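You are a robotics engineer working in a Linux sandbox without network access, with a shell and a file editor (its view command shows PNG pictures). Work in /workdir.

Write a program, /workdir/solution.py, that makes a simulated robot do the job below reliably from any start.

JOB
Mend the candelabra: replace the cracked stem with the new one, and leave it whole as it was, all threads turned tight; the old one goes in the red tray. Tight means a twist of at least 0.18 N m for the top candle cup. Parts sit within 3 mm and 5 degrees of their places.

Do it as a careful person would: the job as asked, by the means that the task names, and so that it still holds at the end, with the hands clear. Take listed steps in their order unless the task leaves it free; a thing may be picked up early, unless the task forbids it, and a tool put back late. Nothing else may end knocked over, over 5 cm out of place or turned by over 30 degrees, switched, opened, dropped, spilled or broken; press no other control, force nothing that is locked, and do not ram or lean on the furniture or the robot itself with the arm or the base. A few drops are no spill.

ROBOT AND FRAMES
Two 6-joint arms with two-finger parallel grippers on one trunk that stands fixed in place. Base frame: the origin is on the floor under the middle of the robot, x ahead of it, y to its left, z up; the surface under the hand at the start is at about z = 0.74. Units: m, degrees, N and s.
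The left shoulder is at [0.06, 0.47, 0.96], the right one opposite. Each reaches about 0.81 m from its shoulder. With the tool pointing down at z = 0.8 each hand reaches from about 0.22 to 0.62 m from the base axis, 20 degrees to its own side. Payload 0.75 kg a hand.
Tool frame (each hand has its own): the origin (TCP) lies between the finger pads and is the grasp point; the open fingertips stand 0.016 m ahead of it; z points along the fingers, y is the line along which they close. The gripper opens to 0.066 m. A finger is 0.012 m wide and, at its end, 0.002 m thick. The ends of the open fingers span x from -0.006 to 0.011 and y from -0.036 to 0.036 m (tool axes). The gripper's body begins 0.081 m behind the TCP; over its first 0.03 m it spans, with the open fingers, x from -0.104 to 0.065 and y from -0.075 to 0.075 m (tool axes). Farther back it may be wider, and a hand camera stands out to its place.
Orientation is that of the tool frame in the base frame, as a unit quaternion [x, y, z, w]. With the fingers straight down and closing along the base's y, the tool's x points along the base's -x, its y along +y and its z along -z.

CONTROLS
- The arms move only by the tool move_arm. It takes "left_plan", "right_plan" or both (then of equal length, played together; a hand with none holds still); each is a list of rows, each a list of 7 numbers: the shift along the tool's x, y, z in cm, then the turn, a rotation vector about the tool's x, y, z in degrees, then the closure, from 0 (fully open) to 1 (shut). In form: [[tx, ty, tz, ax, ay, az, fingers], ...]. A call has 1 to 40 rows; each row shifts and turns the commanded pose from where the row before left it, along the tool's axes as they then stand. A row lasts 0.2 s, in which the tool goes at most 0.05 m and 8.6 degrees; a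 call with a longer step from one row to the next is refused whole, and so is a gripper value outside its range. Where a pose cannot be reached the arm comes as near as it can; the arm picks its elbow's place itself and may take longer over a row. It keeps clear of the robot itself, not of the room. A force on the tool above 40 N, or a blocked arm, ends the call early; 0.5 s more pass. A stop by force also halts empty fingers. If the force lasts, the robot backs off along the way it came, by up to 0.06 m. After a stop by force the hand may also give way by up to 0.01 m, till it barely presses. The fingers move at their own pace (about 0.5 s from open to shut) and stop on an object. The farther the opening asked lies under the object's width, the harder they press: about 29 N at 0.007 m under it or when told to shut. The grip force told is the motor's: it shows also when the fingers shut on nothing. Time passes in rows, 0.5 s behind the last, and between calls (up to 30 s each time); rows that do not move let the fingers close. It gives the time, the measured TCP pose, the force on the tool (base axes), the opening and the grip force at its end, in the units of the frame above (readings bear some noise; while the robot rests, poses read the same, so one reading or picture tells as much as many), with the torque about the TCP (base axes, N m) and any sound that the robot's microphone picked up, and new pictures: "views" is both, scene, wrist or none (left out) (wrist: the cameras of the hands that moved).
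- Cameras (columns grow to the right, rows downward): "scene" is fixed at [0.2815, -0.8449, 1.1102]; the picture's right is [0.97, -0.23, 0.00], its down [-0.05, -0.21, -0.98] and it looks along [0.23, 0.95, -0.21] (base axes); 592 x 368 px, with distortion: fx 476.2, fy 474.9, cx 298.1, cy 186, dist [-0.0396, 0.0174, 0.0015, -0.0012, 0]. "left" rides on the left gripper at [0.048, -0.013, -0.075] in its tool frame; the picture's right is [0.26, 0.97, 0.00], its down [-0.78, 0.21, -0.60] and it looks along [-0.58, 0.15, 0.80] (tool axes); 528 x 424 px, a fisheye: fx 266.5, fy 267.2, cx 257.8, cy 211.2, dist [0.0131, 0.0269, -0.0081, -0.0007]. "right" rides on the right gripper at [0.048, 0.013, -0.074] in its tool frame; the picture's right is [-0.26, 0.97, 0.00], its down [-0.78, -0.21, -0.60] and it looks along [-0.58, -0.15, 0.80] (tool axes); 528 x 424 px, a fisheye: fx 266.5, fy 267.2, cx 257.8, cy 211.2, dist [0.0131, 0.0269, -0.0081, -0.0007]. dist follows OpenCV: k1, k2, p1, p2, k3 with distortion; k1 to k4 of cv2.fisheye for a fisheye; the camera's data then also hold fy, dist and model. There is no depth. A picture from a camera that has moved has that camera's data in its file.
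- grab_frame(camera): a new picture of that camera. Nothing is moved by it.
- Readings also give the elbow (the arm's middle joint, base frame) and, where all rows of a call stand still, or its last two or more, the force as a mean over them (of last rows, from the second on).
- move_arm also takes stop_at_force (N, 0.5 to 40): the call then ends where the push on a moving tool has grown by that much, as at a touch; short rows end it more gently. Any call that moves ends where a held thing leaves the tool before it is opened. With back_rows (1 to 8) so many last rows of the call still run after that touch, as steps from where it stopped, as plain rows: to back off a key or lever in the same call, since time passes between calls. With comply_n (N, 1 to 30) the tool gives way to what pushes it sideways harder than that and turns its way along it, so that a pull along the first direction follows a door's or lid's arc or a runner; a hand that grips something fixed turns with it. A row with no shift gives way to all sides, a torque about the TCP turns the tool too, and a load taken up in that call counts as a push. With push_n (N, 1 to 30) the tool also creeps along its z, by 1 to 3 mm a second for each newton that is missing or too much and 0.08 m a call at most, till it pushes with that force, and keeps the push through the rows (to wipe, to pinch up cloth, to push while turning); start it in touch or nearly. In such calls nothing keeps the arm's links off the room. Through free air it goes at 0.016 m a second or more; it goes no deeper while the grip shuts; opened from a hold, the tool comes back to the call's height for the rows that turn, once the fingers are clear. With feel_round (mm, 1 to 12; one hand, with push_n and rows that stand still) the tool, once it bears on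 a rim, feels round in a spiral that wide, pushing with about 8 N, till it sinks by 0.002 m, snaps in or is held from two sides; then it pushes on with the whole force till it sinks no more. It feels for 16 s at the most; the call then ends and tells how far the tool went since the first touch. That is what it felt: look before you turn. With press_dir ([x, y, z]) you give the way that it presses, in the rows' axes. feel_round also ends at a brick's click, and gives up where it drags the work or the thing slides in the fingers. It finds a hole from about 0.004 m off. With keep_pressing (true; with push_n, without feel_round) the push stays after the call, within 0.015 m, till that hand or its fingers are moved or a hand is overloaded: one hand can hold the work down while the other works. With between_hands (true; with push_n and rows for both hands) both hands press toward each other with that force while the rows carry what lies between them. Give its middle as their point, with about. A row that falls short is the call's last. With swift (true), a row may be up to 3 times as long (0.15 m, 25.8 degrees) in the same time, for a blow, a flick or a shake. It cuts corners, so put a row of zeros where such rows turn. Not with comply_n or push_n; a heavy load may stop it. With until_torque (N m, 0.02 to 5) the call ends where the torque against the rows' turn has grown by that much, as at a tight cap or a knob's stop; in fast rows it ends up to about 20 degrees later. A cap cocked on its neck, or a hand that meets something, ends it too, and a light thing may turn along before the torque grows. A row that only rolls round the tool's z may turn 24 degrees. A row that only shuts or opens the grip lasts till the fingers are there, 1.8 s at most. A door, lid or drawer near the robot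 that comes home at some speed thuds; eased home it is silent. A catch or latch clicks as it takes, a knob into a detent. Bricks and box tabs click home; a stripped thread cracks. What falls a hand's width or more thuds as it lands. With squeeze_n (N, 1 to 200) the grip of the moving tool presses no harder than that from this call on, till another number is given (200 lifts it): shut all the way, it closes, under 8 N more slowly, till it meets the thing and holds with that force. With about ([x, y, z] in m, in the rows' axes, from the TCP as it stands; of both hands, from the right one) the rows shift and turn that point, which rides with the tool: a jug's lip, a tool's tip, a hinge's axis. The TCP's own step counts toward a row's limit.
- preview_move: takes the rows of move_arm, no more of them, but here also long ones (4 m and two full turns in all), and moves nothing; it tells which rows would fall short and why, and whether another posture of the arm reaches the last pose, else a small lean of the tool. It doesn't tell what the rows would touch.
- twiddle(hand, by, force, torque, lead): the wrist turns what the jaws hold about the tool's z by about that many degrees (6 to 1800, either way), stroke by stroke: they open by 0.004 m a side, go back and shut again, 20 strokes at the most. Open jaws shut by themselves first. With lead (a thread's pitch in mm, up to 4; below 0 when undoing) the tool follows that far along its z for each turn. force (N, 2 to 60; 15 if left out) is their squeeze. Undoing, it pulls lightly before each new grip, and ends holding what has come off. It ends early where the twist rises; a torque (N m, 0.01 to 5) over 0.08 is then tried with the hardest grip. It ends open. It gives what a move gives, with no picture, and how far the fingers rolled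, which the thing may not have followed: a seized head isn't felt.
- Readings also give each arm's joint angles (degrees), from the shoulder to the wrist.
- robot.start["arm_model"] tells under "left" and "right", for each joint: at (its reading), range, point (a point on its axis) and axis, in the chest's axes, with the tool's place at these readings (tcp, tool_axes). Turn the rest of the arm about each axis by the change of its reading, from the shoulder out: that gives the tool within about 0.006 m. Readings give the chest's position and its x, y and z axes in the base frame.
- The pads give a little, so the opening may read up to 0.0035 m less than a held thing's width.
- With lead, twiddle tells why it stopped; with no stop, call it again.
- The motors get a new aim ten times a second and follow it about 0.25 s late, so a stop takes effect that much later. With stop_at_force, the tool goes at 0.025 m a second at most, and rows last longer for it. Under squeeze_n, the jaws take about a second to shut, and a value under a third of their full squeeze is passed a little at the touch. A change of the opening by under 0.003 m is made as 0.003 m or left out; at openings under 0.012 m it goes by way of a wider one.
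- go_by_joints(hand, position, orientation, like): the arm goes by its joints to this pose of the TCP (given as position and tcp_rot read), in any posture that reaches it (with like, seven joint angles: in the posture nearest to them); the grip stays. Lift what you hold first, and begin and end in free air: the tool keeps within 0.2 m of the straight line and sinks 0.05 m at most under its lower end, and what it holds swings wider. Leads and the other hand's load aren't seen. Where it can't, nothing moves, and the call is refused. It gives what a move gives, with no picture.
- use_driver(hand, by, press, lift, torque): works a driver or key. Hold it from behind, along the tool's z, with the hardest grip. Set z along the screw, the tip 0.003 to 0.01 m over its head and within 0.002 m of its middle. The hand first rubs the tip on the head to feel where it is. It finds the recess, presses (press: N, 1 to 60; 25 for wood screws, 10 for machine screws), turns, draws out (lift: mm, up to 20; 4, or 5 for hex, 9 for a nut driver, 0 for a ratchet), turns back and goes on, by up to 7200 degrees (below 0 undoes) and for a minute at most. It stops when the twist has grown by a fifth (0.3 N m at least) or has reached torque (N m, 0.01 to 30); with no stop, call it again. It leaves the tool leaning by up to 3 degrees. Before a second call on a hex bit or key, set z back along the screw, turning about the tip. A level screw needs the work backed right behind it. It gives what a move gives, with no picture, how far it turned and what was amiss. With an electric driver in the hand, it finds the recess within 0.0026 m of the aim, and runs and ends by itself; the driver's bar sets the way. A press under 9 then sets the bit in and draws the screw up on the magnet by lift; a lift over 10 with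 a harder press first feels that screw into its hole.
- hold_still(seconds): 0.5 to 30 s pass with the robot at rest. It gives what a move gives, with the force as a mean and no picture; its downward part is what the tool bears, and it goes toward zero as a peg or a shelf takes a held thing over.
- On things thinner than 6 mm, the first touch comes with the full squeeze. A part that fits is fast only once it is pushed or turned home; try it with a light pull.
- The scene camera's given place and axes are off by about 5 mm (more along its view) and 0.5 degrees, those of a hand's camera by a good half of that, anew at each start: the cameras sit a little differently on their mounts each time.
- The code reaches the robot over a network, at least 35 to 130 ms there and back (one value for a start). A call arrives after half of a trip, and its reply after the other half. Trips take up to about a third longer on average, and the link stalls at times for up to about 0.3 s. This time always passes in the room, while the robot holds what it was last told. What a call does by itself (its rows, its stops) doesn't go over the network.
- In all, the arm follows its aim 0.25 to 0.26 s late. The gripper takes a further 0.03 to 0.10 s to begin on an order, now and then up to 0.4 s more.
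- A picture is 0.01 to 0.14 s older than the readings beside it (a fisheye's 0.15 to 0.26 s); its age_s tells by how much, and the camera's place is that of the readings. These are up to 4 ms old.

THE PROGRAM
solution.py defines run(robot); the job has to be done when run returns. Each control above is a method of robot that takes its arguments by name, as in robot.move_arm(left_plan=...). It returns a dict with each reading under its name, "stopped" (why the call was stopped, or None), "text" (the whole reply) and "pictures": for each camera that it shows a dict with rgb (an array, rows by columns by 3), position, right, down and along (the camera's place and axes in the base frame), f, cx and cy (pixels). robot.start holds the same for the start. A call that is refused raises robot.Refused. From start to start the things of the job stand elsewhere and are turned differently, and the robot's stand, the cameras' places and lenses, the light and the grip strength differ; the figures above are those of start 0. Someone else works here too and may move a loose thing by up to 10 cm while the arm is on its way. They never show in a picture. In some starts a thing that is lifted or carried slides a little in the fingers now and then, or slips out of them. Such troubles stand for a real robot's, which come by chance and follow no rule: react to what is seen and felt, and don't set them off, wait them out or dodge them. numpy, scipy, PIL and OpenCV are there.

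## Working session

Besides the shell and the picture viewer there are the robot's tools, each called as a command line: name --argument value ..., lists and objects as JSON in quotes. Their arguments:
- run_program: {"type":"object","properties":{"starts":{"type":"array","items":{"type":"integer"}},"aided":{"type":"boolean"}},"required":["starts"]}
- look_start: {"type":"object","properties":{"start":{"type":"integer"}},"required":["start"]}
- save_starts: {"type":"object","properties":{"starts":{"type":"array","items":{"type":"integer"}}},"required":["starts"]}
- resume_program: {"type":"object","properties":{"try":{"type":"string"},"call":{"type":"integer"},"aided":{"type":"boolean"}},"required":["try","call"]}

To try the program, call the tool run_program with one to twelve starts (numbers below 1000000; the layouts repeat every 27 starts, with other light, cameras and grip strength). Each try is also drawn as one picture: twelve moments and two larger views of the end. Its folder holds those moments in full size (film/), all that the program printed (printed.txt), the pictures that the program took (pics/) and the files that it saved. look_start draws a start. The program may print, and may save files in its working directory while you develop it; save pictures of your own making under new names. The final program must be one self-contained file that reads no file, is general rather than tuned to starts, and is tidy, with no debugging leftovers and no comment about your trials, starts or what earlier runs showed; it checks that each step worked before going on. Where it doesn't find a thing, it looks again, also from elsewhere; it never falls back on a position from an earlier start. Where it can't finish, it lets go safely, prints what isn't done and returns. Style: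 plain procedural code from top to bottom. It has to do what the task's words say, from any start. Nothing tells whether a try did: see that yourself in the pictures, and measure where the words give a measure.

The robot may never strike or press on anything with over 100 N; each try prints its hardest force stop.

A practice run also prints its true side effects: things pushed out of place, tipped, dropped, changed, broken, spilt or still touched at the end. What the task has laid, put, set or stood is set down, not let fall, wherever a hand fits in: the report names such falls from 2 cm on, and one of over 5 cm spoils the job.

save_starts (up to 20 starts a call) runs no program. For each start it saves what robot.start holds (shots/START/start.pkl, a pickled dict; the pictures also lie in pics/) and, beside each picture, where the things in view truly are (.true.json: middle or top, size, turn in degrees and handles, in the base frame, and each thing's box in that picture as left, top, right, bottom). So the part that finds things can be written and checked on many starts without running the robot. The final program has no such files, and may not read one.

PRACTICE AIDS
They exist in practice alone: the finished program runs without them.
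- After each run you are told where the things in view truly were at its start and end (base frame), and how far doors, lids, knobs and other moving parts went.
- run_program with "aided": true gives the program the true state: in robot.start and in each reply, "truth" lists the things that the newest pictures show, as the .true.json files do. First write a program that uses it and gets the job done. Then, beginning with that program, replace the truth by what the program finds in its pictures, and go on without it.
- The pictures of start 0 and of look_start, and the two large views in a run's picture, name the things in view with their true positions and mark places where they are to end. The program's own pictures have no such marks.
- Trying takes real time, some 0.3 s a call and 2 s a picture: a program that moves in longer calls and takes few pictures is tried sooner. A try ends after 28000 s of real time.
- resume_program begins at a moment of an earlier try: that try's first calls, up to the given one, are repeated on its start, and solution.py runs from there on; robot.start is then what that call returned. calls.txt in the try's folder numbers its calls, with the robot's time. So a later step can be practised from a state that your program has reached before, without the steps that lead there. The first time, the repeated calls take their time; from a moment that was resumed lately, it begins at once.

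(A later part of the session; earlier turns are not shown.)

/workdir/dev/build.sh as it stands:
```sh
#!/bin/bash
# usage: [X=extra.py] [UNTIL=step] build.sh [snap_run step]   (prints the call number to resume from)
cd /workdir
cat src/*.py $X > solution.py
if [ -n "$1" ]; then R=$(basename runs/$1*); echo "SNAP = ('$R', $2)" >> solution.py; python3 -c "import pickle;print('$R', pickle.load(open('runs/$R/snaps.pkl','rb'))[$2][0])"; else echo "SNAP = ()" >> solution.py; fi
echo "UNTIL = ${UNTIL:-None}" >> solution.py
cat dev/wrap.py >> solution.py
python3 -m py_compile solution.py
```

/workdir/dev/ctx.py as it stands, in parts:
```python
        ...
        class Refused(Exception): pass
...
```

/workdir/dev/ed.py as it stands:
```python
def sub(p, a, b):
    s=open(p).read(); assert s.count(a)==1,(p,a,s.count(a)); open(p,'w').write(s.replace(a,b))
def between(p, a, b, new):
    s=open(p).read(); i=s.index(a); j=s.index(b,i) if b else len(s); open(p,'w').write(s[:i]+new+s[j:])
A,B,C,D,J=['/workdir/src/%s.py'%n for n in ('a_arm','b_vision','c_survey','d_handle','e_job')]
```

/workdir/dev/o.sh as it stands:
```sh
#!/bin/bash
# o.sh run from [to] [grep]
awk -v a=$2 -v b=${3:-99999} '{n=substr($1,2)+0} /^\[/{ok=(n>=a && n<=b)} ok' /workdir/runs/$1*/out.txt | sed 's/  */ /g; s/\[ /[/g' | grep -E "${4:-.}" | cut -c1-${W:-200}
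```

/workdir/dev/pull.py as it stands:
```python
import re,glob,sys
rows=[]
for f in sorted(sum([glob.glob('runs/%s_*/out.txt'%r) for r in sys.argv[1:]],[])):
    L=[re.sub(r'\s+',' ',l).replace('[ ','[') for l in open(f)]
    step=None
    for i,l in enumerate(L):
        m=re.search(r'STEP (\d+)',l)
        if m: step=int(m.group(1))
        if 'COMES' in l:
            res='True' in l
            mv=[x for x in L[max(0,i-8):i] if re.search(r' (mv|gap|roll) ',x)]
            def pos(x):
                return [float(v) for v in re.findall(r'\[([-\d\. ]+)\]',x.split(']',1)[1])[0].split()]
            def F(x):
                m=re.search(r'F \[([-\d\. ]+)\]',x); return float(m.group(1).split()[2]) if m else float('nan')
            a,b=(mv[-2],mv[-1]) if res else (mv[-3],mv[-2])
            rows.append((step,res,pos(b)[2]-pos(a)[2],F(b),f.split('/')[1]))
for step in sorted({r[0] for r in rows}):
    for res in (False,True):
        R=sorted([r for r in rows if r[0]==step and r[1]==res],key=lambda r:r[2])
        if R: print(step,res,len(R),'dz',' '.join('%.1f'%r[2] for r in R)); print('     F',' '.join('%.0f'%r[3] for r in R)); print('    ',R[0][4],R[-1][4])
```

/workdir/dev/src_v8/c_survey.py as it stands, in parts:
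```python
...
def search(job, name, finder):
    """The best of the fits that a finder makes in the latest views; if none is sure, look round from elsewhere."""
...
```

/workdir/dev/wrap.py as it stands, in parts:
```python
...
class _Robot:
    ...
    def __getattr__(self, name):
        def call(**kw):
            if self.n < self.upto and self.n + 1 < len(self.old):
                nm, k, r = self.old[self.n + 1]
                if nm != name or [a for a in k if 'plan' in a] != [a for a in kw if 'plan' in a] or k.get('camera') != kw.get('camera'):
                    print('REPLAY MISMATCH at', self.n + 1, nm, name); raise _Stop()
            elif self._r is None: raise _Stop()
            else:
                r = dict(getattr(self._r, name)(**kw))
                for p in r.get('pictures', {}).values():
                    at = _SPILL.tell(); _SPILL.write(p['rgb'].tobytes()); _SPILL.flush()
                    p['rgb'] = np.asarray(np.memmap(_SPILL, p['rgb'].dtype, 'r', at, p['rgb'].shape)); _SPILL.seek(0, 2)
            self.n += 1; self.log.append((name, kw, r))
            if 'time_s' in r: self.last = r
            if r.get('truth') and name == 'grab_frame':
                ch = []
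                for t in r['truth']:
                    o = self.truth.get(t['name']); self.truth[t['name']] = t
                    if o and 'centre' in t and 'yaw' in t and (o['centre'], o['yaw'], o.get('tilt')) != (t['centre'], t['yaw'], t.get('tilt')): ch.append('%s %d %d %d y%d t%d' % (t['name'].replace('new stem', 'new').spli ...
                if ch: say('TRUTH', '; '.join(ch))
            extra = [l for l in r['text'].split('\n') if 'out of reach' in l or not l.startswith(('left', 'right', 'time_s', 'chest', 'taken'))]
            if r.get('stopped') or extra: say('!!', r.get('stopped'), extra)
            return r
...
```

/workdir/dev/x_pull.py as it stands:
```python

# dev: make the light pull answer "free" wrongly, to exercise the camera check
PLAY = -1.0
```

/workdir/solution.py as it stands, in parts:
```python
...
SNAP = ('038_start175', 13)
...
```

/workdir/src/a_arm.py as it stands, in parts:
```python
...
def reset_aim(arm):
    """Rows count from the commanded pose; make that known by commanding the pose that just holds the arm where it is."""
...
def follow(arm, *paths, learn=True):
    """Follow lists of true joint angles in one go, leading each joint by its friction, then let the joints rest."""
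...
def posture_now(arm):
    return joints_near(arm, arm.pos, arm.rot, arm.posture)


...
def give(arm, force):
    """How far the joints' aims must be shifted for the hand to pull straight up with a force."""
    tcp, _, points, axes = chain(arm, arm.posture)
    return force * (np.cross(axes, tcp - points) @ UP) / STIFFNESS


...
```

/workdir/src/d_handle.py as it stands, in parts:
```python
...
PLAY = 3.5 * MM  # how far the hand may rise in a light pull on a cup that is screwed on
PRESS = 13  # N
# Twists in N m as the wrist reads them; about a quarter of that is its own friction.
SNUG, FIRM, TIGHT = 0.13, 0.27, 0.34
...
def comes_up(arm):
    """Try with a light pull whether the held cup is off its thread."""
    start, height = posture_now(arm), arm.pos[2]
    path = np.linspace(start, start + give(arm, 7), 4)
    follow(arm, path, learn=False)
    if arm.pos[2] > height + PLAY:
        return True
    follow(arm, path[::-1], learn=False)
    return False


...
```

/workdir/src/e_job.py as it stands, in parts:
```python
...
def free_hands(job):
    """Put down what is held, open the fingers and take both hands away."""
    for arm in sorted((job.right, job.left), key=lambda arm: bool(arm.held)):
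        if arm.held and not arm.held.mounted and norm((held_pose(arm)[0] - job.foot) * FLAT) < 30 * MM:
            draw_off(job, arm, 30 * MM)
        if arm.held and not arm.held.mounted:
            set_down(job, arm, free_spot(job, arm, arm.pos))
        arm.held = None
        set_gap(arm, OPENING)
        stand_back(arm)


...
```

View /workdir/runs/041_start175/film.png

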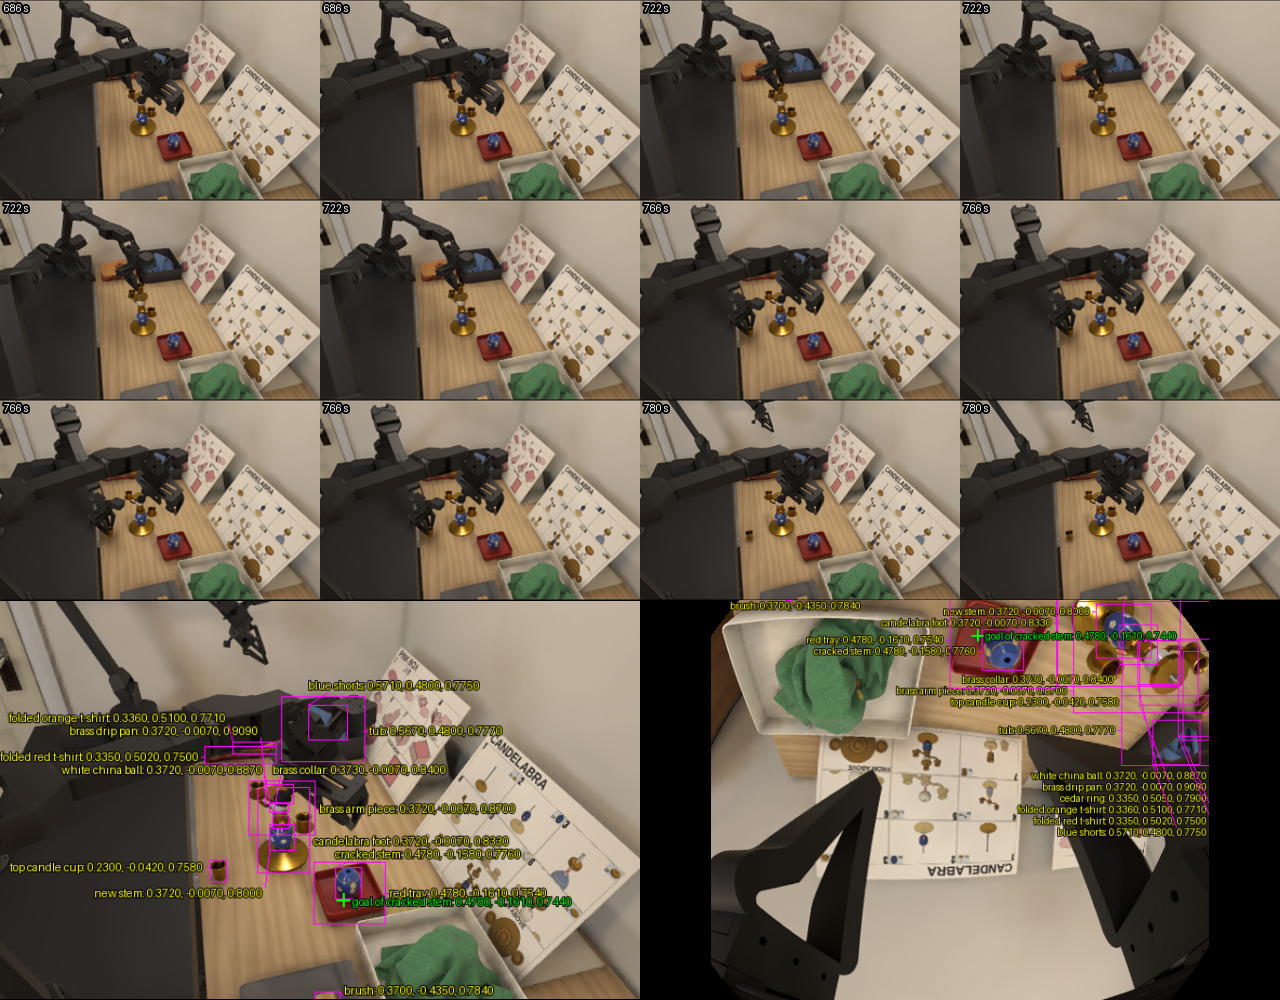

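```bash
cd /workdir && python3 - <<'E'
exec(open('dev/ed.py').read())
sub('/workdir/dev/wrap.py',"        def call(**kw):\n","        def call(**kw):\n            if SNAP and not _K[0]: raise self.Refused('dev: no anchoring before the snapshot is restored')\n")
sub('/workdir/dev/wrap.py',"'chest', 'taken')","'chest', 'taken', 'stops so far')")
sub(J,'''key=lambda arm: bool(arm.held)):
''','''key=lambda arm: bool(arm.held)):
        if job.left.stops or job.right.stops:  # a stop by force may shift the commanded pose of either arm
            reset_aim(arm)
''')
E
UNTIL=14 X=dev/x_pull.py dev/build.sh 038_start175 13
```

```text
038_start175 370
```

resume_program --try "038_start175" --call 370 --aided true

```text
start 175: the program ran to its end; ended at 740 s after 27 calls; force stops 0; side effects: none; picture: runs/042_start175/film.png
truly, at the start (base frame, m): candelabra foot middle [0.378, -0.008, 0.833], turned -71.0 degrees; new stem middle [0.482, 0.282, 0.773], turned -86.0 degrees; brass collar middle [0.378, -0.008, 0.84], turned -71.0 degrees; brass arm piece middle [0.378, -0.008, 0.87], turned -71.0 degrees; white china ball middle [0.378, -0.008, 0.887], turned -71.0 degrees; brass drip pan middle [0.378, -0.008, 0.909], turned -71.0 degrees; top candle cup middle [0.378, -0.008, 0.933], turned -71.0 degrees; cracked stem middle [0.378, -0.008, 0.8], turned -71.0 degrees; scrap tray top [0.478, -0.161, 0.744], turned -89.0 degrees; red tray middle [0.478, -0.161, 0.754], turned -89.0 degrees
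truly, at the end (base frame, m): candelabra foot middle [0.379, -0.001, 0.833], turned -71.0 degrees; new stem middle [0.379, -0.002, 0.8], turned -160.0 degrees; brass collar middle [0.38, -0.002, 0.84], turned -71.0 degrees; brass arm piece middle [0.379, -0.002, 0.87], turned -70.0 degrees; white china ball middle [0.379, -0.002, 0.887], turned -72.0 degrees; brass drip pan middle [0.379, -0.002, 0.909], turned -71.0 degrees; top candle cup middle [0.379, -0.001, 0.94], turned 105.0 degrees; cracked stem middle [0.478, -0.158, 0.776], turned -86.0 degrees; scrap tray top [0.478, -0.161, 0.744], turned -89.0 degrees; red tray middle [0.478, -0.161, 0.754], turned -89.0 degrees; brush middle [0.37, -0.435, 0.784], turned -88.0 degrees; folded grey shorts middle [0.336, -0.432, 0.763], turned -89.0 degrees; cedar block middle [0.295, -0.435, 0.779], turned -73.0 degrees; green t-shirt middle [0.57, -0.401, 0.776], its own corners (two of the hem, then the upper outer ends) [[0.491, -0.405, 0.745], [0.563, -0.397, 0.745], [0.619, -0.499, 0.745], [0.515, -0.324, 0.745]], the middle of its top edge [0.654, -0.424, 0.749], 21% lying open; folded black shorts middle [0.323, -0.442, 0.747], turned -91.0 degrees; white tray middle [0.567, -0.41, 0.765], turned -90.0 degrees
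 real 108 s cpu 7
```

```bash
cd /workdir && W=190 dev/o.sh 042 18 99
```

```text
[18 719s] TRUTH cup 379 -7 940 y158 t0
[18 719s] fit#32 r brass25 [377.6 -8.3 737.5] tilt [0.2 0.1] yaw -1 sc 0.66 sup 0.71 n 409
[18 719s] fit#33 r brass25 [376.9 -9. 738.9] tilt [1. 1.2] yaw 2 sc 0.54 sup 0.55 n 410
[18 719s] fit#34 r brass3 [375.1 -11.9 921.1] tilt [0.4 -0.7] yaw -11 sc 0.85 sup 1.00 n 40
[18 719s] OFFSET candle cup [3.1 3.9 1.4] across 0.1 own [-0.2 -0.5 4.3]
[19 721s] mv r 3 [299. -119.3 1000.2] err [-0.1 -0.8 0.2] q [5. -14. -2.] F [0.4 -0.3 -1.5] gap 66.0
[20 725s] mv r 11 [413.2 -283.3 1057.4] err [0.1 -1.2 -2.6] q [4. 60. -1.] F [-1.8 -0.2 -1.6] gap 66.0
[21 728s] mv l 10 [377.1 -5.8 951.7] err [1.4 0.6 0.7] q [-17. 80. 64.] F [3. -1.7 -0.4] gap 27.9
[22 730s] mv l 3 [377.9 -6.7 952.2] err [-0.4 2. -11.9] q [-17. 79. 64.] F [0. 0.4 -9.2] gap 27.9
[22 730s] COMES True
[23 732s] mv l 6 [377.1 -0.8 964.7] err [-0.5 5.4 -19.4] q [-17. 83. 63.] F [-3.9 5.2 -16.7] gap 27.9
[24 732s] TRUTH foot 378 -1 845 y-71 t0; new 379 -2 813 y-159 t0; collar 379 -1 853 y-71 t0; piece 378 -1 883 y-70 t0; ball 379 -2 900 y-71 t0; pan 379 -2 922 y-70 t0; cup 379 -1 953 y104 t0
[24 732s] fit#35 l brass3 [376.8 -1.5 935.3] tilt [-0.8 -1.6] yaw -67 sc 0.64 sup 0.70 n 126
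[24 732s] fit#36 l brass3 [376.8 -1.5 935.3] tilt [-0.8 -1.6] yaw -67 sc 0.63 sup 0.68 n 125
[24 732s] fit#37 l brass3 [376.9 -1.5 935.3] tilt [-0.8 -1.6] yaw -67 sc 0.64 sup 0.69 n 127
[24 732s] fit#38 l brass3 [376.6 -3.4 922.6] tilt [-0.8 -1.6] yaw -65 sc 0.35 sup 0.37 n 108
[24 732s] fit#39 l brass3 [373.3 -5.7 941.3] tilt [9.9 25.2] yaw -61 sc 0.34 sup 0.32 n 128
[24 732s] fit#40 l brass3 [373.6 -7.7 939.5] tilt [9.9 24.5] yaw -62 sc 0.35 sup 0.37 n 131
[24 732s] fit#41 l brass3 [372. -10.8 935. ] tilt [6.8 20.1] yaw -62 sc 0.32 sup 0.31 n 131
[24 732s] fit#42 l brass3 [373.6 -7.1 937.8] tilt [8.9 20.1] yaw -64 sc 0.33 sup 0.33 n 139
[24 732s] fit#43 l brass3 [375.2 -5.7 936.5] tilt [4.7 14.9] yaw -64 sc 0.41 sup 0.40 n 130
[24 732s] fit#44 l brass3 [375.9 -4.7 936.4] tilt [3.2 12.8] yaw -62 sc 0.44 sup 0.43 n 128
[24 732s] fit#45 l brass3 [376.1 -3.9 935.6] tilt [2.4 8.5] yaw -65 sc 0.54 sup 0.57 n 125
[24 732s] fit#46 l brass3 [376.8 -2.1 936. ] tilt [0. 5.] yaw -65 sc 0.67 sup 0.74 n 128
[24 732s] fit#47 l brass3 [376.7 -1.8 935.7] tilt [0.5 2.9] yaw -64 sc 0.68 sup 0.76 n 128
[24 732s] fit#48 l brass3 [376.9 -1.6 935.4] tilt [-1.4 -0.6] yaw -67 sc 0.64 sup 0.69 n 124
[24 732s] fit#49 l brass3 [377. -1.7 935.5] tilt [-1. 1.3] yaw -66 sc 0.67 sup 0.74 n 126
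[24 732s] fit#50 l brass3 [376.9 -1.2 935.2] tilt [-1. -3.8] yaw -67 sc 0.62 sup 0.67 n 127
[24 732s] fit#51 l brass3 [377. -1.6 935.3] tilt [-1.4 -1.2] yaw -67 sc 0.64 sup 0.69 n 123
[24 732s] fit#52 l brass3 [377.3 -0.6 935.4] tilt [-5.2 -7.6] yaw -66 sc 0.60 sup 0.63 n 112
[24 732s] fit#53 l brass3 [376.9 -1.1 935.2] tilt [-1.1 -4.4] yaw -63 sc 0.60 sup 0.65 n 120
[24 732s] fit#54 l brass3 [378.7 2.6 937.6] tilt [-7.1 -15.7] yaw -64 sc 0.47 sup 0.46 n 105
[24 732s] fit#55 l brass3 [377.9 0.6 936.1] tilt [-5.1 -10.9] yaw -65 sc 0.52 sup 0.51 n 105
[24 732s] fit#56 l brass3 [379.4 4.7 939.6] tilt [-8.5 -19.7] yaw -64 sc 0.48 sup 0.49 n 110
[24 732s] fit#57 l brass3 [379. 2.7 935.4] tilt [-8.7 -23.4] yaw -63 sc 0.33 sup 0.36 n 97
[24 732s] fit#58 l brass3 [379.8 7. 942.3] tilt [-10. -25.6] yaw -61 sc 0.43 sup 0.41 n 112
[24 732s] fit#59 l brass3 [379.5 4.5 936.4] tilt [-10.6 -28.5] yaw -61 sc 0.35 sup 0.40 n 97
[24 732s] HOLD [7.4 -0. 28.4] pitch 72.1 side -0.2
[24 732s] fit#60 l brass1 [376.2 -2.3 916.9] tilt [-0. 0.2] yaw -10 sc 0.82 sup 0.82 n 93
[24 732s] fit#61 l brass1 [376.7 -1.5 918.3] tilt [-0.2 -0.5] yaw -10 sc 0.85 sup 0.89 n 94
[24 732s] FOLLOWS True hanging 913.3
[25 737s] mv l 9 [378.3 -4.1 952.5] err [0.3 2.6 0.3] q [-17. 79. 64.] F [-4.5 7.1 -1.7] gap 27.9
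[26 738s] gap l 44.5 -> 44.9 [378.7 -4.7 952.6]
[27 740s] mv l 4 [382.7 8.8 994.5] err [-0.3 0.9 -1. ] q [-17. 86. 63.] F [0.8 -0.2 -1.4] gap 44.9
[27 740s] STEP 14 call 397 tighten ['candle cup']
```

```bash
cd /workdir && dev/build.sh
```

```text
(no output)
```

run_program --starts '[204,210,211,212,213,214,215,216,217,218]' --aided true

```text
start 204: the program ran to its end; ended at 1043 s after 580 calls; force stops 0; side effects: none; picture: runs/043_start204/film.png
truly, at the start (base frame, m): candelabra foot middle [0.446, 0.056, 0.833], turned -50.0 degrees; new stem middle [0.473, 0.295, 0.773], turned -109.0 degrees; brass collar middle [0.446, 0.056, 0.84], turned -50.0 degrees; brass arm piece middle [0.446, 0.056, 0.87], turned -50.0 degrees; white china ball middle [0.446, 0.056, 0.887], turned -50.0 degrees; brass drip pan middle [0.446, 0.056, 0.909], turned -50.0 degrees; top candle cup middle [0.446, 0.056, 0.933], turned -50.0 degrees; cracked stem middle [0.446, 0.056, 0.8], turned -50.0 degrees; scrap tray top [0.517, -0.123, 0.744], turned -81.0 degrees; cedar block middle [0.295, -0.385, 0.779], turned -73.0 degrees; brush middle [0.37, -0.385, 0.784], turned -88.0 degrees; folded grey shorts middle [0.336, -0.382, 0.763], turned -89.0 degrees; red tray middle [0.517, -0.123, 0.754], turned -81.0 degrees; folded black shorts middle [0.323, -0.392, 0.747], turned -91.0 degrees
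truly, at the end (base frame, m): candelabra foot middle [0.449, 0.057, 0.833], turned -51.0 degrees; new stem middle [0.449, 0.056, 0.8], turned -127.0 degrees; brass collar middle [0.448, 0.057, 0.84], turned -56.0 degrees; brass arm piece middle [0.449, 0.056, 0.87], turned -51.0 degrees; white china ball middle [0.449, 0.056, 0.887], turned -50.0 degrees; brass drip pan middle [0.449, 0.057, 0.909], turned -51.0 degrees; top candle cup middle [0.449, 0.057, 0.933], turned -148.0 degrees; cracked stem middle [0.52, -0.123, 0.776], turned -93.0 degrees; scrap tray top [0.517, -0.123, 0.744], turned -81.0 degrees; brush middle [0.37, -0.385, 0.784], turned -88.0 degrees; folded grey shorts middle [0.336, -0.382, 0.763], turned -89.0 degrees; green t-shirt middle [0.57, -0.351, 0.776], its own corners (two of the hem, then the upper outer ends) [[0.491, -0.355, 0.745], [0.563, -0.347, 0.745], [0.619, -0.449, 0.745], [0.515, -0.274, 0.745]], the middle of its top edge [0.654, -0.374, 0.749], 21% lying open; folded black shorts middle [0.323, -0.392, 0.747], turned -91.0 degrees; white tray middle [0.567, -0.36, 0.765], turned -90.0 degrees; red tray middle [0.517, -0.123, 0.754], turned -81.0 degrees; cedar ring middle [0.335, 0.555, 0.79], turned -81.0 degrees
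Setback: the cracked stem slipped out.
The candle cup is tight: the wrist read 0.39 N m.
The candelabra is mended.
 real 1438 s cpu 119

start 210: the program ran to its end; ended at 995 s after 549 calls; force stops 0; side effects: none; picture: runs/043_start210/film.png
truly, at the start (base frame, m): candelabra foot middle [0.419, 0.159, 0.833], turned -25.0 degrees; new stem middle [0.435, 0.292, 0.773], turned -78.0 degrees; brass collar middle [0.419, 0.159, 0.84], turned -25.0 degrees; brass arm piece middle [0.419, 0.159, 0.87], turned -25.0 degrees; white china ball middle [0.419, 0.159, 0.887], turned -25.0 degrees; brass drip pan middle [0.419, 0.159, 0.909], turned -25.0 degrees; top candle cup middle [0.419, 0.159, 0.933], turned -25.0 degrees; cracked stem middle [0.419, 0.159, 0.8], turned -25.0 degrees; scrap tray top [0.44, -0.128, 0.744], turned -79.0 degrees; red tray middle [0.44, -0.128, 0.754], turned -79.0 degrees; cedar ring middle [0.335, 0.555, 0.79], turned -81.0 degrees; folded orange t-shirt middle [0.336, 0.56, 0.771], turned -89.0 degrees; folded red t-shirt middle [0.335, 0.552, 0.75], turned -91.0 degrees; blue shorts middle [0.571, 0.53, 0.775], its own corners (two of the hem, then the upper outer ends) [[0.522, 0.546, 0.745], [0.564, 0.43, 0.745], [0.605, 0.479, 0.745], [0.602, 0.523, 0.745]], the middle of its top edge [0.665, 0.559, 0.749], 26% lying open; tub middle [0.567, 0.53, 0.777], turned -90.0 degrees
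truly, at the end (base frame, m): candelabra foot middle [0.42, 0.159, 0.833], turned -25.0 degrees; new stem middle [0.42, 0.159, 0.8], turned -86.0 degrees; brass collar middle [0.421, 0.158, 0.84], turned -25.0 degrees; brass arm piece middle [0.42, 0.158, 0.87], turned -25.0 degrees; white china ball middle [0.42, 0.158, 0.887], turned -25.0 degrees; brass drip pan middle [0.42, 0.158, 0.909], turned -27.0 degrees; top candle cup middle [0.42, 0.159, 0.933], turned -164.0 degrees; cracked stem middle [0.444, -0.125, 0.776], turned -60.0 degrees; scrap tray top [0.44, -0.128, 0.744], turned -79.0 degrees; brush middle [0.37, -0.385, 0.784], turned -88.0 degrees; folded grey shorts middle [0.336, -0.382, 0.763], turned -89.0 degrees; green t-shirt middle [0.57, -0.351, 0.776], its own corners (two of the hem, then the upper outer ends) [[0.491, -0.355, 0.745], [0.563, -0.347, 0.745], [0.619, -0.449, 0.745], [0.515, -0.274, 0.745]], the middle of its top edge [0.654, -0.374, 0.749], 21% lying open; folded black shorts middle [0.323, -0.392, 0.747], turned -91.0 degrees; red tray middle [0.44, -0.128, 0.754], turned -79.0 degrees; white tray middle [0.567, -0.36, 0.765], turned -90.0 degrees; cedar ring middle [0.335, 0.555, 0.79], turned -81.0 degrees
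Setback: the drip pan slipped out.
The candle cup is tight: the wrist read 0.36 N m.
The candelabra is mended.
 real 1428 s cpu 116

start 211: the program ran to its end; ended at 901 s after 471 calls; force stops 0; side effects: none; picture: runs/043_start211/film.png
truly, at the start (base frame, m): candelabra foot middle [0.476, 0.089, 0.833], turned 10.0 degrees; new stem middle [0.458, 0.297, 0.773], turned -106.0 degrees; brass collar middle [0.476, 0.089, 0.84], turned 10.0 degrees; brass arm piece middle [0.476, 0.089, 0.87], turned 10.0 degrees; white china ball middle [0.476, 0.089, 0.887], turned 10.0 degrees; brass drip pan middle [0.476, 0.089, 0.909], turned 10.0 degrees; top candle cup middle [0.476, 0.089, 0.933], turned 10.0 degrees; cracked stem middle [0.476, 0.089, 0.8], turned 10.0 degrees; scrap tray top [0.464, -0.114, 0.744], turned -62.0 degrees; red tray middle [0.464, -0.114, 0.754], turned -62.0 degrees; cedar block middle [0.295, -0.385, 0.779], turned -73.0 degrees; brush middle [0.37, -0.385, 0.784], turned -88.0 degrees; folded grey shorts middle [0.336, -0.382, 0.763], turned -89.0 degrees; folded black shorts middle [0.323, -0.392, 0.747], turned -91.0 degrees
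truly, at the end (base frame, m): candelabra foot middle [0.474, 0.088, 0.833], turned 8.0 degrees; new stem middle [0.475, 0.087, 0.8], turned -136.0 degrees; brass collar middle [0.475, 0.088, 0.84], turned 7.0 degrees; brass arm piece middle [0.475, 0.088, 0.87], turned 7.0 degrees; white china ball middle [0.475, 0.088, 0.887], turned 7.0 degrees; brass drip pan middle [0.475, 0.088, 0.909], turned 7.0 degrees; top candle cup middle [0.474, 0.088, 0.933], turned -112.0 degrees; cracked stem middle [0.465, -0.112, 0.776], turned -20.0 degrees; scrap tray top [0.464, -0.114, 0.744], turned -62.0 degrees; brush middle [0.37, -0.385, 0.784], turned -88.0 degrees; folded grey shorts middle [0.336, -0.382, 0.763], turned -89.0 degrees; green t-shirt middle [0.57, -0.351, 0.776], its own corners (two of the hem, then the upper outer ends) [[0.491, -0.355, 0.745], [0.563, -0.347, 0.745], [0.619, -0.449, 0.745], [0.515, -0.274, 0.745]], the middle of its top edge [0.654, -0.374, 0.749], 21% lying open; folded black shorts middle [0.323, -0.392, 0.747], turned -91.0 degrees; white tray middle [0.567, -0.36, 0.765], turned -90.0 degrees; red tray middle [0.464, -0.114, 0.754], turned -62.0 degrees; cedar ring middle [0.335, 0.555, 0.79], turned -81.0 degrees
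The candle cup is tight: the wrist read 0.35 N m.
The candelabra is mended.
 real 1246 s cpu 95

start 212: the program ran to its end; ended at 969 s after 520 calls; force stops 0; side effects: none; picture: runs/043_start212/film.png
truly, at the start (base frame, m): candelabra foot middle [0.462, 0.172, 0.833], turned 32.0 degrees; new stem middle [0.515, 0.322, 0.773], turned -127.0 degrees; brass collar middle [0.462, 0.172, 0.84], turned 32.0 degrees; brass arm piece middle [0.462, 0.172, 0.87], turned 32.0 degrees; white china ball middle [0.462, 0.172, 0.887], turned 32.0 degrees; brass drip pan middle [0.462, 0.172, 0.909], turned 32.0 degrees; top candle cup middle [0.462, 0.172, 0.933], turned 32.0 degrees; cracked stem middle [0.462, 0.172, 0.8], turned 32.0 degrees; scrap tray top [0.425, -0.101, 0.744], turned -90.0 degrees; red tray middle [0.425, -0.101, 0.754], turned -90.0 degrees; cedar ring middle [0.335, 0.555, 0.79], turned -81.0 degrees; folded orange t-shirt middle [0.336, 0.56, 0.771], turned -89.0 degrees; folded red t-shirt middle [0.335, 0.552, 0.75], turned -91.0 degrees; blue shorts middle [0.571, 0.53, 0.775], its own corners (two of the hem, then the upper outer ends) [[0.522, 0.546, 0.745], [0.564, 0.43, 0.745], [0.605, 0.479, 0.745], [0.602, 0.523, 0.745]], the middle of its top edge [0.665, 0.559, 0.749], 26% lying open
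truly, at the end (base frame, m): candelabra foot middle [0.457, 0.169, 0.833], turned 25.0 degrees; new stem middle [0.458, 0.169, 0.8], turned 155.0 degrees; brass collar middle [0.458, 0.168, 0.84], turned 27.0 degrees; brass arm piece middle [0.458, 0.169, 0.87], turned 25.0 degrees; white china ball middle [0.457, 0.169, 0.887], turned 31.0 degrees; brass drip pan middle [0.458, 0.169, 0.909], turned 27.0 degrees; top candle cup middle [0.457, 0.169, 0.933], turned -72.0 degrees; cracked stem middle [0.426, -0.101, 0.776], turned 24.0 degrees; scrap tray top [0.425, -0.101, 0.744], turned -90.0 degrees; brush middle [0.37, -0.385, 0.784], turned -88.0 degrees; folded grey shorts middle [0.336, -0.382, 0.763], turned -89.0 degrees; green t-shirt middle [0.57, -0.351, 0.776], its own corners (two of the hem, then the upper outer ends) [[0.491, -0.355, 0.745], [0.563, -0.347, 0.745], [0.619, -0.449, 0.745], [0.515, -0.274, 0.745]], the middle of its top edge [0.654, -0.374, 0.749], 21% lying open; folded black shorts middle [0.323, -0.392, 0.747], turned -91.0 degrees; white tray middle [0.567, -0.36, 0.765], turned -90.0 degrees; red tray middle [0.425, -0.101, 0.754], turned -90.0 degrees; cedar ring middle [0.335, 0.555, 0.79], turned -81.0 degrees
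Setback: the cracked stem slipped out.
The candle cup is tight: the wrist read 0.37 N m.
The candelabra is mended.
 real 1337 s cpu 107

start 213: the program ran to its end; ended at 855 s after 468 calls; force stops 0; side effects: none; picture: runs/043_start213/film.png
truly, at the start (base frame, m): candelabra foot middle [0.377, 0.123, 0.833], turned 57.0 degrees; new stem middle [0.435, 0.301, 0.773], turned -74.0 degrees; brass collar middle [0.377, 0.123, 0.84], turned 57.0 degrees; brass arm piece middle [0.377, 0.123, 0.87], turned 57.0 degrees; white china ball middle [0.377, 0.123, 0.887], turned 57.0 degrees; brass drip pan middle [0.377, 0.123, 0.909], turned 57.0 degrees; top candle cup middle [0.377, 0.123, 0.933], turned 57.0 degrees; cracked stem middle [0.377, 0.123, 0.8], turned 57.0 degrees; scrap tray top [0.426, -0.098, 0.744], turned -82.0 degrees; red tray middle [0.426, -0.098, 0.754], turned -82.0 degrees; cedar ring middle [0.335, 0.555, 0.79], turned -81.0 degrees
truly, at the end (base frame, m): candelabra foot middle [0.379, 0.123, 0.833], turned 55.0 degrees; new stem middle [0.379, 0.122, 0.8], turned -109.0 degrees; brass collar middle [0.379, 0.122, 0.84], turned 53.0 degrees; brass arm piece middle [0.379, 0.122, 0.87], turned 55.0 degrees; white china ball middle [0.379, 0.122, 0.887], turned 55.0 degrees; brass drip pan middle [0.379, 0.122, 0.909], turned 56.0 degrees; top candle cup middle [0.379, 0.123, 0.933], turned -77.0 degrees; cracked stem middle [0.429, -0.096, 0.776], turned 29.0 degrees; scrap tray top [0.426, -0.098, 0.744], turned -82.0 degrees; brush middle [0.37, -0.385, 0.784], turned -88.0 degrees; folded grey shorts middle [0.336, -0.382, 0.763], turned -89.0 degrees; green t-shirt middle [0.57, -0.351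, 0.776], its own corners (two of the hem, then the upper outer ends) [[0.491, -0.355, 0.745], [0.563, -0.347, 0.745], [0.619, -0.449, 0.745], [0.515, -0.274, 0.745]], the middle of its top edge [0.654, -0.374, 0.749], 21% lying open; folded black shorts middle [0.323, -0.392, 0.747], turned -91.0 degrees; white tray middle [0.567, -0.36, 0.765], turned -90.0 degrees; red tray middle [0.426, -0.098, 0.754], turned -82.0 degrees; cedar ring middle [0.335, 0.555, 0.79], turned -81.0 degrees
The candle cup is tight: the wrist read 0.35 N m.
The candelabra is mended.
 real 1215 s cpu 87

start 214: the program ran to its end; ended at 1033 s after 555 calls; force stops 0; side effects: none; picture: runs/043_start214/film.png
truly, at the start (base frame, m): candelabra foot middle [0.442, 0.111, 0.833], turned -73.0 degrees; new stem middle [0.538, 0.349, 0.773], turned -51.0 degrees; brass collar middle [0.442, 0.111, 0.84], turned -73.0 degrees; brass arm piece middle [0.442, 0.111, 0.87], turned -73.0 degrees; white china ball middle [0.442, 0.111, 0.887], turned -73.0 degrees; brass drip pan middle [0.442, 0.111, 0.909], turned -73.0 degrees; top candle cup middle [0.442, 0.111, 0.933], turned -73.0 degrees; cracked stem middle [0.442, 0.111, 0.8], turned -73.0 degrees; scrap tray top [0.477, -0.065, 0.744], turned -95.0 degrees; red tray middle [0.477, -0.065, 0.754], turned -95.0 degrees; cedar block middle [0.345, -0.335, 0.779], turned -73.0 degrees; folded grey shorts middle [0.386, -0.332, 0.763], turned -89.0 degrees; brush middle [0.42, -0.335, 0.784], turned -88.0 degrees; folded black shorts middle [0.373, -0.342, 0.747], turned -91.0 degrees
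truly, at the end (base frame, m): candelabra foot middle [0.442, 0.112, 0.833], turned -73.0 degrees; new stem middle [0.442, 0.111, 0.8], turned -81.0 degrees; brass collar middle [0.442, 0.111, 0.84], turned -70.0 degrees; brass arm piece middle [0.442, 0.111, 0.87], turned -73.0 degrees; white china ball middle [0.442, 0.111, 0.887], turned -73.0 degrees; brass drip pan middle [0.442, 0.111, 0.909], turned -74.0 degrees; top candle cup middle [0.442, 0.112, 0.933], turned 137.0 degrees; cracked stem middle [0.479, -0.065, 0.776], turned -98.0 degrees; scrap tray top [0.477, -0.065, 0.744], turned -95.0 degrees; brush middle [0.42, -0.335, 0.784], turned -88.0 degrees; cedar block middle [0.345, -0.335, 0.779], turned -73.0 degrees; folded grey shorts middle [0.386, -0.332, 0.763], turned -89.0 degrees; folded black shorts middle [0.373, -0.342, 0.747], turned -91.0 degrees; green t-shirt middle [0.62, -0.301, 0.776], its own corners (two of the hem, then the upper outer ends) [[0.541, -0.305, 0.745], [0.613, -0.297, 0.745], [0.669, -0.399, 0.745], [0.565, -0.224, 0.745]], the middle of its top edge [0.704, -0.324, 0.749], 21% lying open; white tray middle [0.617, -0.31, 0.765], turned -90.0 degrees; red tray middle [0.477, -0.065, 0.754], turned -95.0 degrees
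Setback: the cracked stem is not where it was.
The candle cup is tight: the wrist read 0.34 N m.
The candelabra is mended.
 real 1463 s cpu 110

start 215: the program ran to its end; ended at 905 s after 507 calls; force stops 0; side effects: none; picture: runs/043_start215/film.png
truly, at the start (base frame, m): candelabra foot middle [0.432, 0.046, 0.833], turned 48.0 degrees; new stem middle [0.503, 0.314, 0.773], turned -52.0 degrees; brass collar middle [0.432, 0.046, 0.84], turned 48.0 degrees; brass arm piece middle [0.432, 0.046, 0.87], turned 48.0 degrees; white china ball middle [0.432, 0.046, 0.887], turned 48.0 degrees; brass drip pan middle [0.432, 0.046, 0.909], turned 48.0 degrees; top candle cup middle [0.432, 0.046, 0.933], turned 48.0 degrees; cracked stem middle [0.432, 0.046, 0.8], turned 48.0 degrees; scrap tray top [0.448, -0.124, 0.744], turned -100.0 degrees; red tray middle [0.448, -0.124, 0.754], turned -100.0 degrees; cedar block middle [0.295, -0.385, 0.779], turned -73.0 degrees; brush middle [0.37, -0.385, 0.784], turned -88.0 degrees; folded grey shorts middle [0.336, -0.382, 0.763], turned -89.0 degrees; cedar ring middle [0.335, 0.555, 0.79], turned -81.0 degrees; folded black shorts middle [0.323, -0.392, 0.747], turned -91.0 degrees
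truly, at the end (base frame, m): candelabra foot middle [0.432, 0.048, 0.833], turned 48.0 degrees; new stem middle [0.432, 0.047, 0.8], turned -86.0 degrees; brass collar middle [0.432, 0.048, 0.84], turned 48.0 degrees; brass arm piece middle [0.432, 0.048, 0.87], turned 48.0 degrees; white china ball middle [0.432, 0.048, 0.887], turned 51.0 degrees; brass drip pan middle [0.432, 0.048, 0.909], turned 49.0 degrees; top candle cup middle [0.432, 0.048, 0.933], turned 147.0 degrees; cracked stem middle [0.455, -0.119, 0.776], turned 20.0 degrees; scrap tray top [0.449, -0.123, 0.744], turned -99.0 degrees; brush middle [0.37, -0.385, 0.784], turned -88.0 degrees; folded grey shorts middle [0.336, -0.382, 0.763], turned -89.0 degrees; green t-shirt middle [0.57, -0.351, 0.776], its own corners (two of the hem, then the upper outer ends) [[0.491, -0.355, 0.745], [0.563, -0.347, 0.745], [0.619, -0.449, 0.745], [0.515, -0.274, 0.745]], the middle of its top edge [0.654, -0.374, 0.749], 21% lying open; folded black shorts middle [0.323, -0.392, 0.747], turned -91.0 degrees; red tray middle [0.449, -0.123, 0.754], turned -99.0 degrees; white tray middle [0.567, -0.36, 0.765], turned -90.0 degrees; cedar ring middle [0.335, 0.555, 0.79], turned -81.0 degrees
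The candle cup is tight: the wrist read 0.37 N m.
The candelabra is mended.
 real 1309 s cpu 92

start 216: the program ran to its end; ended at 905 s after 487 calls; force stops 0; side effects: none; picture: runs/043_start216/film.png
truly, at the start (base frame, m): candelabra foot middle [0.399, 0.207, 0.833], turned 1.0 degrees; new stem middle [0.514, 0.356, 0.773], turned -69.0 degrees; brass collar middle [0.399, 0.207, 0.84], turned 1.0 degrees; brass arm piece middle [0.399, 0.207, 0.87], turned 1.0 degrees; white china ball middle [0.399, 0.207, 0.887], turned 1.0 degrees; brass drip pan middle [0.399, 0.207, 0.909], turned 1.0 degrees; top candle cup middle [0.399, 0.207, 0.933], turned 1.0 degrees; cracked stem middle [0.399, 0.207, 0.8], turned 1.0 degrees; scrap tray top [0.509, -0.069, 0.744], turned -85.0 degrees; cedar ring middle [0.335, 0.605, 0.79], turned -81.0 degrees; red tray middle [0.509, -0.069, 0.754], turned -85.0 degrees; folded orange t-shirt middle [0.336, 0.61, 0.771], turned -89.0 degrees; folded red t-shirt middle [0.335, 0.602, 0.75], turned -91.0 degrees; cedar block middle [0.295, -0.335, 0.779], turned -73.0 degrees; brush middle [0.37, -0.335, 0.784], turned -88.0 degrees; folded grey shorts middle [0.336, -0.332, 0.763], turned -89.0 degrees
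truly, at the end (base frame, m): candelabra foot middle [0.402, 0.207, 0.833], turned -1.0 degrees; new stem middle [0.402, 0.207, 0.8], turned -93.0 degrees; brass collar middle [0.402, 0.206, 0.84], turned 1.0 degrees; brass arm piece middle [0.401, 0.207, 0.87], turned -1.0 degrees; white china ball middle [0.401, 0.207, 0.887], turned 4.0 degrees; brass drip pan middle [0.401, 0.206, 0.909], turned -1.0 degrees; top candle cup middle [0.402, 0.207, 0.933], turned -138.0 degrees; cracked stem middle [0.51, -0.069, 0.776], turned -31.0 degrees; scrap tray top [0.509, -0.069, 0.744], turned -85.0 degrees; brush middle [0.37, -0.335, 0.784], turned -88.0 degrees; cedar block middle [0.295, -0.335, 0.779], turned -73.0 degrees; folded grey shorts middle [0.336, -0.332, 0.763], turned -89.0 degrees; folded black shorts middle [0.323, -0.342, 0.747], turned -91.0 degrees; green t-shirt middle [0.57, -0.301, 0.776], its own corners (two of the hem, then the upper outer ends) [[0.491, -0.305, 0.745], [0.563, -0.297, 0.745], [0.619, -0.399, 0.745], [0.515, -0.224, 0.745]], the middle of its top edge [0.654, -0.324, 0.749], 21% lying open; white tray middle [0.567, -0.31, 0.765], turned -90.0 degrees; red tray middle [0.509, -0.069, 0.754], turned -85.0 degrees
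The candle cup is tight: the wrist read 0.36 N m.
The candelabra is mended.
 real 1325 s cpu 99

start 217: the program ran to its end; ended at 1000 s after 548 calls; force stops 0; side effects: none; picture: runs/043_start217/film.png
truly, at the start (base frame, m): candelabra foot middle [0.434, 0.086, 0.833], turned -5.0 degrees; new stem middle [0.514, 0.266, 0.773], turned -85.0 degrees; brass collar middle [0.434, 0.086, 0.84], turned -5.0 degrees; brass arm piece middle [0.434, 0.086, 0.87], turned -5.0 degrees; white china ball middle [0.434, 0.086, 0.887], turned -5.0 degrees; brass drip pan middle [0.434, 0.086, 0.909], turned -5.0 degrees; top candle cup middle [0.434, 0.086, 0.933], turned -5.0 degrees; cracked stem middle [0.434, 0.086, 0.8], turned -5.0 degrees; scrap tray top [0.49, -0.119, 0.744], turned -76.0 degrees; red tray middle [0.49, -0.119, 0.754], turned -76.0 degrees; cedar ring middle [0.335, 0.555, 0.79], turned -81.0 degrees
truly, at the end (base frame, m): candelabra foot middle [0.436, 0.085, 0.833], turned -5.0 degrees; new stem middle [0.436, 0.084, 0.8], turned -91.0 degrees; brass collar middle [0.436, 0.084, 0.84], turned 0.0 degrees; brass arm piece middle [0.435, 0.085, 0.87], turned -5.0 degrees; white china ball middle [0.436, 0.084, 0.887], turned -2.0 degrees; brass drip pan middle [0.436, 0.084, 0.909], turned -6.0 degrees; top candle cup middle [0.436, 0.085, 0.933], turned -32.0 degrees; cracked stem middle [0.499, -0.115, 0.776], turned -33.0 degrees; scrap tray top [0.49, -0.119, 0.744], turned -76.0 degrees; brush middle [0.37, -0.385, 0.784], turned -88.0 degrees; cedar block middle [0.295, -0.385, 0.779], turned -73.0 degrees; folded grey shorts middle [0.336, -0.382, 0.763], turned -89.0 degrees; green t-shirt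 middle [0.57, -0.351, 0.776], its own corners (two of the hem, then the upper outer ends) [[0.491, -0.355, 0.745], [0.563, -0.347, 0.745], [0.619, -0.449, 0.745], [0.515, -0.274, 0.745]], the middle of its top edge [0.654, -0.374, 0.749], 21% lying open; folded black shorts middle [0.323, -0.392, 0.747], turned -91.0 degrees; white tray middle [0.567, -0.36, 0.765], turned -90.0 degrees; red tray middle [0.49, -0.119, 0.754], turned -76.0 degrees
Setback: the new stem is not where it was.
The candle cup is tight: the wrist read 0.35 N m.
The candelabra is mended.
 real 1417 s cpu 109

start 218: the program ran to its end; ended at 976 s after 517 calls; force stops 0; side effects: none; picture: runs/043_start218/film.png
truly, at the start (base frame, m): candelabra foot middle [0.449, 0.038, 0.833], turned -14.0 degrees; new stem middle [0.484, 0.286, 0.773], turned -74.0 degrees; brass collar middle [0.449, 0.038, 0.84], turned -14.0 degrees; brass arm piece middle [0.449, 0.038, 0.87], turned -14.0 degrees; white china ball middle [0.449, 0.038, 0.887], turned -14.0 degrees; brass drip pan middle [0.449, 0.038, 0.909], turned -14.0 degrees; top candle cup middle [0.449, 0.038, 0.933], turned -14.0 degrees; cracked stem middle [0.449, 0.038, 0.8], turned -14.0 degrees; scrap tray top [0.521, -0.115, 0.744], turned -91.0 degrees; brush middle [0.37, -0.385, 0.784], turned -88.0 degrees; cedar block middle [0.295, -0.385, 0.779], turned -73.0 degrees; folded grey shorts middle [0.336, -0.382, 0.763], turned -89.0 degrees; red tray middle [0.521, -0.115, 0.754], turned -91.0 degrees; folded black shorts middle [0.323, -0.392, 0.747], turned -91.0 degrees; green t-shirt middle [0.57, -0.351, 0.776], its own corners (two of the hem, then the upper outer ends) [[0.491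, -0.355, 0.745], [0.563, -0.347, 0.745], [0.619, -0.449, 0.745], [0.515, -0.274, 0.745]], the middle of its top edge [0.654, -0.374, 0.749], 21% lying open; white tray middle [0.567, -0.36, 0.765], turned -90.0 degrees
truly, at the end (base frame, m): candelabra foot middle [0.449, 0.04, 0.833], turned -12.0 degrees; new stem middle [0.45, 0.04, 0.8], turned -96.0 degrees; brass collar middle [0.449, 0.04, 0.84], turned -7.0 degrees; brass arm piece middle [0.449, 0.041, 0.87], turned -11.0 degrees; white china ball middle [0.449, 0.04, 0.887], turned -9.0 degrees; brass drip pan middle [0.45, 0.041, 0.909], turned -11.0 degrees; top candle cup middle [0.449, 0.04, 0.933], turned -106.0 degrees; cracked stem middle [0.521, -0.114, 0.776], turned -37.0 degrees; scrap tray top [0.521, -0.115, 0.744], turned -91.0 degrees; brush middle [0.37, -0.385, 0.784], turned -88.0 degrees; cedar block middle [0.295, -0.385, 0.779], turned -73.0 degrees; folded grey shorts middle [0.336, -0.382, 0.763], turned -89.0 degrees; green t-shirt middle [0.57, -0.351, 0.776], its own corners (two of the hem, then the upper outer ends) [[0.491, -0.355, 0.745], [0.563, -0.347, 0.745], [0.619, -0.449, 0.745], [0.515, -0.274, 0.745]], the middle of its top edge [0.654, -0.374, 0.749], 21% lying open; folded black shorts middle [0.323, -0.392, 0.747], turned -91.0 degrees; white tray middle [0.567, -0.36, 0.765], turned -90.0 degrees; red tray middle [0.521, -0.115, 0.754], turned -91.0 degrees
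The candle cup is tight: the wrist read 0.37 N m.
The candelabra is mended.
 real 1360 s cpu 98
```

```bash
cd /workdir && rm -rf dev/src_v9 && cp -r src dev/src_v9 && python3 dev/pull.py 043 && cat > dev/margins.py <<'E'
import re,glob,sys,numpy as np,collections
fol=[];gaps=collections.defaultdict(list);tries=collections.defaultdict(list);loos=[];tight=[]
for f in sorted(sum([glob.glob('runs/%s_*/out.txt'%r) for r in sys.argv[1:]],[])):
    L=[re.sub(r'\s+',' ',l).replace('[ ','[') for l in open(f)]; step=None; n=collections.Counter(); lastw=None
    for i,l in enumerate(L):
        m=re.search(r'STEP (\d+)',l)
        if m: step=int(m.group(1))
        if 'FOLLOWS' in l:
            fits=[]
            for x in L[i-1::-1]:
                if 'HOLD' in x: break
                m=re.search(r'brass1 \[\S+ \S+ (\S+?) ?\].* sc (\S+)',x)
                if m: fits.append((float(m.group(2)),float(m.group(1))))
            s,z=max(fits); fol.append('%.2f/%.0f'%(s,float(l.split()[-1])-z))
        m=re.search(r'gap \w 0 -> (\S+)',l)
        if m: gaps[step].append(float(m.group(1)))
        if 'OFFSET' in l: n[step]+=1
        if 'WRENCH' in l:
            v=[float(x) for x in l.split('WRENCH')[1].strip(' []').split()]
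            if step==1: loos.append(v[-1])
            else: lastw=v
    for s in n: tries[s].append(n[s])
    if lastw: tight.append(max(lastw))
print('pan score/gap',fol)
for s in sorted(gaps): print('close step',s,np.percentile(gaps[s],[0,5,50,95,100]).round(1))
for s in sorted(tries): print('offset looks step',s,sorted(collections.Counter(tries[s]).items()))
print('loosen end',sorted(collections.Counter(loos).items())); print('tight',sorted(collections.Counter(tight).items()))
E
python3 dev/margins.py 037 038 043
```

```text
2 False 2 dz 1.9 3.1
     F -14 -13
     043_start217 043_start215
2 True 10 dz 6.1 7.7 8.0 8.0 8.2 8.6 8.9 8.9 10.1 11.6
     F 1 -1 1 1 1 1 -0 -0 1 -3
     043_start214 043_start211
13 False 10 dz -0.2 0.0 0.1 0.1 0.1 0.3 0.3 0.4 0.9 1.8
     F -11 -9 -3 -7 -9 -13 -10 -10 -13 -13
     043_start214 043_start204
pan score/gap ['0.77/26', '0.70/22', '0.69/28', '0.75/29', '0.70/32', '0.75/21', '0.77/24', '0.69/30', '0.68/23', '0.78/21']
close step 1 [27.7 28.2 29.2 30.  30.4]
close step 2 [27.4 27.6 28.9 29.8 30.4]
close step 3 [53.3 53.4 54.4 55.  55.1]
close step 4 [37.7 37.8 38.6 38.9 39. ]
close step 5 [29.4 29.4 29.5 29.6 29.6]
close step 6 [33.8 33.8 34.7 35.  35. ]
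close step 7 [37.9 49.5 50.3 51.2 51.3]
close step 8 [49.5 49.6 50.7 51.2 51.3]
close step 9 [33.8 33.8 34.6 35.  35. ]
close step 10 [29.4 29.4 29.5 29.6 29.7]
close step 11 [37.7 37.7 38.2 38.9 39. ]
close step 12 [53.2 53.3 53.8 55.  55.1]
close step 13 [27.5 27.5 27.8 28.5 28.8]
close step 14 [26.2 27.9 29.2 30.1 30.4]
offset looks step 8 [(2, 29), (3, 1)]
offset looks step 9 [(2, 29), (3, 1)]
offset looks step 10 [(2, 25), (3, 5)]
offset looks step 11 [(2, 29), (3, 1)]
offset looks step 12 [(2, 30)]
offset looks step 13 [(2, 24), (3, 5), (5, 1)]
loosen end [(0.03, 4), (0.04, 3), (0.05, 7), (0.06, 8), (0.07, 5), (0.08, 3)]
tight [(0.33, 1), (0.34, 5), (0.35, 7), (0.36, 8), (0.37, 5), (0.38, 1), (0.39, 1), (0.42, 2)]
```

```bash
cd /workdir && python3 - <<'E'
exec(open('dev/ed.py').read())
if 'PULL' not in open(D).read():
    sub(D,'PRESS = 13  # N\n','PULL, PRESS = 7, 13  # N\n')
    sub(D,'start + give(arm, 7), 4)','start + give(arm, PULL), 4)')
    sub(D,'if arm.pos[2] > height + PLAY:','if arm.pos[2] > height + PLAY and arm.force[2] > -PULL:')
E
cat > dev/x_pull.py <<'E'

# dev: make the light pull answer "free" wrongly, to exercise the camera check
def comes_up(arm):
    start = posture_now(arm)
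    follow(arm, np.linspace(start, start + give(arm, PULL), 4), learn=False)
    return True
E
UNTIL=3 X=dev/x_pull.py dev/build.sh 043_start215 2
```

```text
043_start215 89
```

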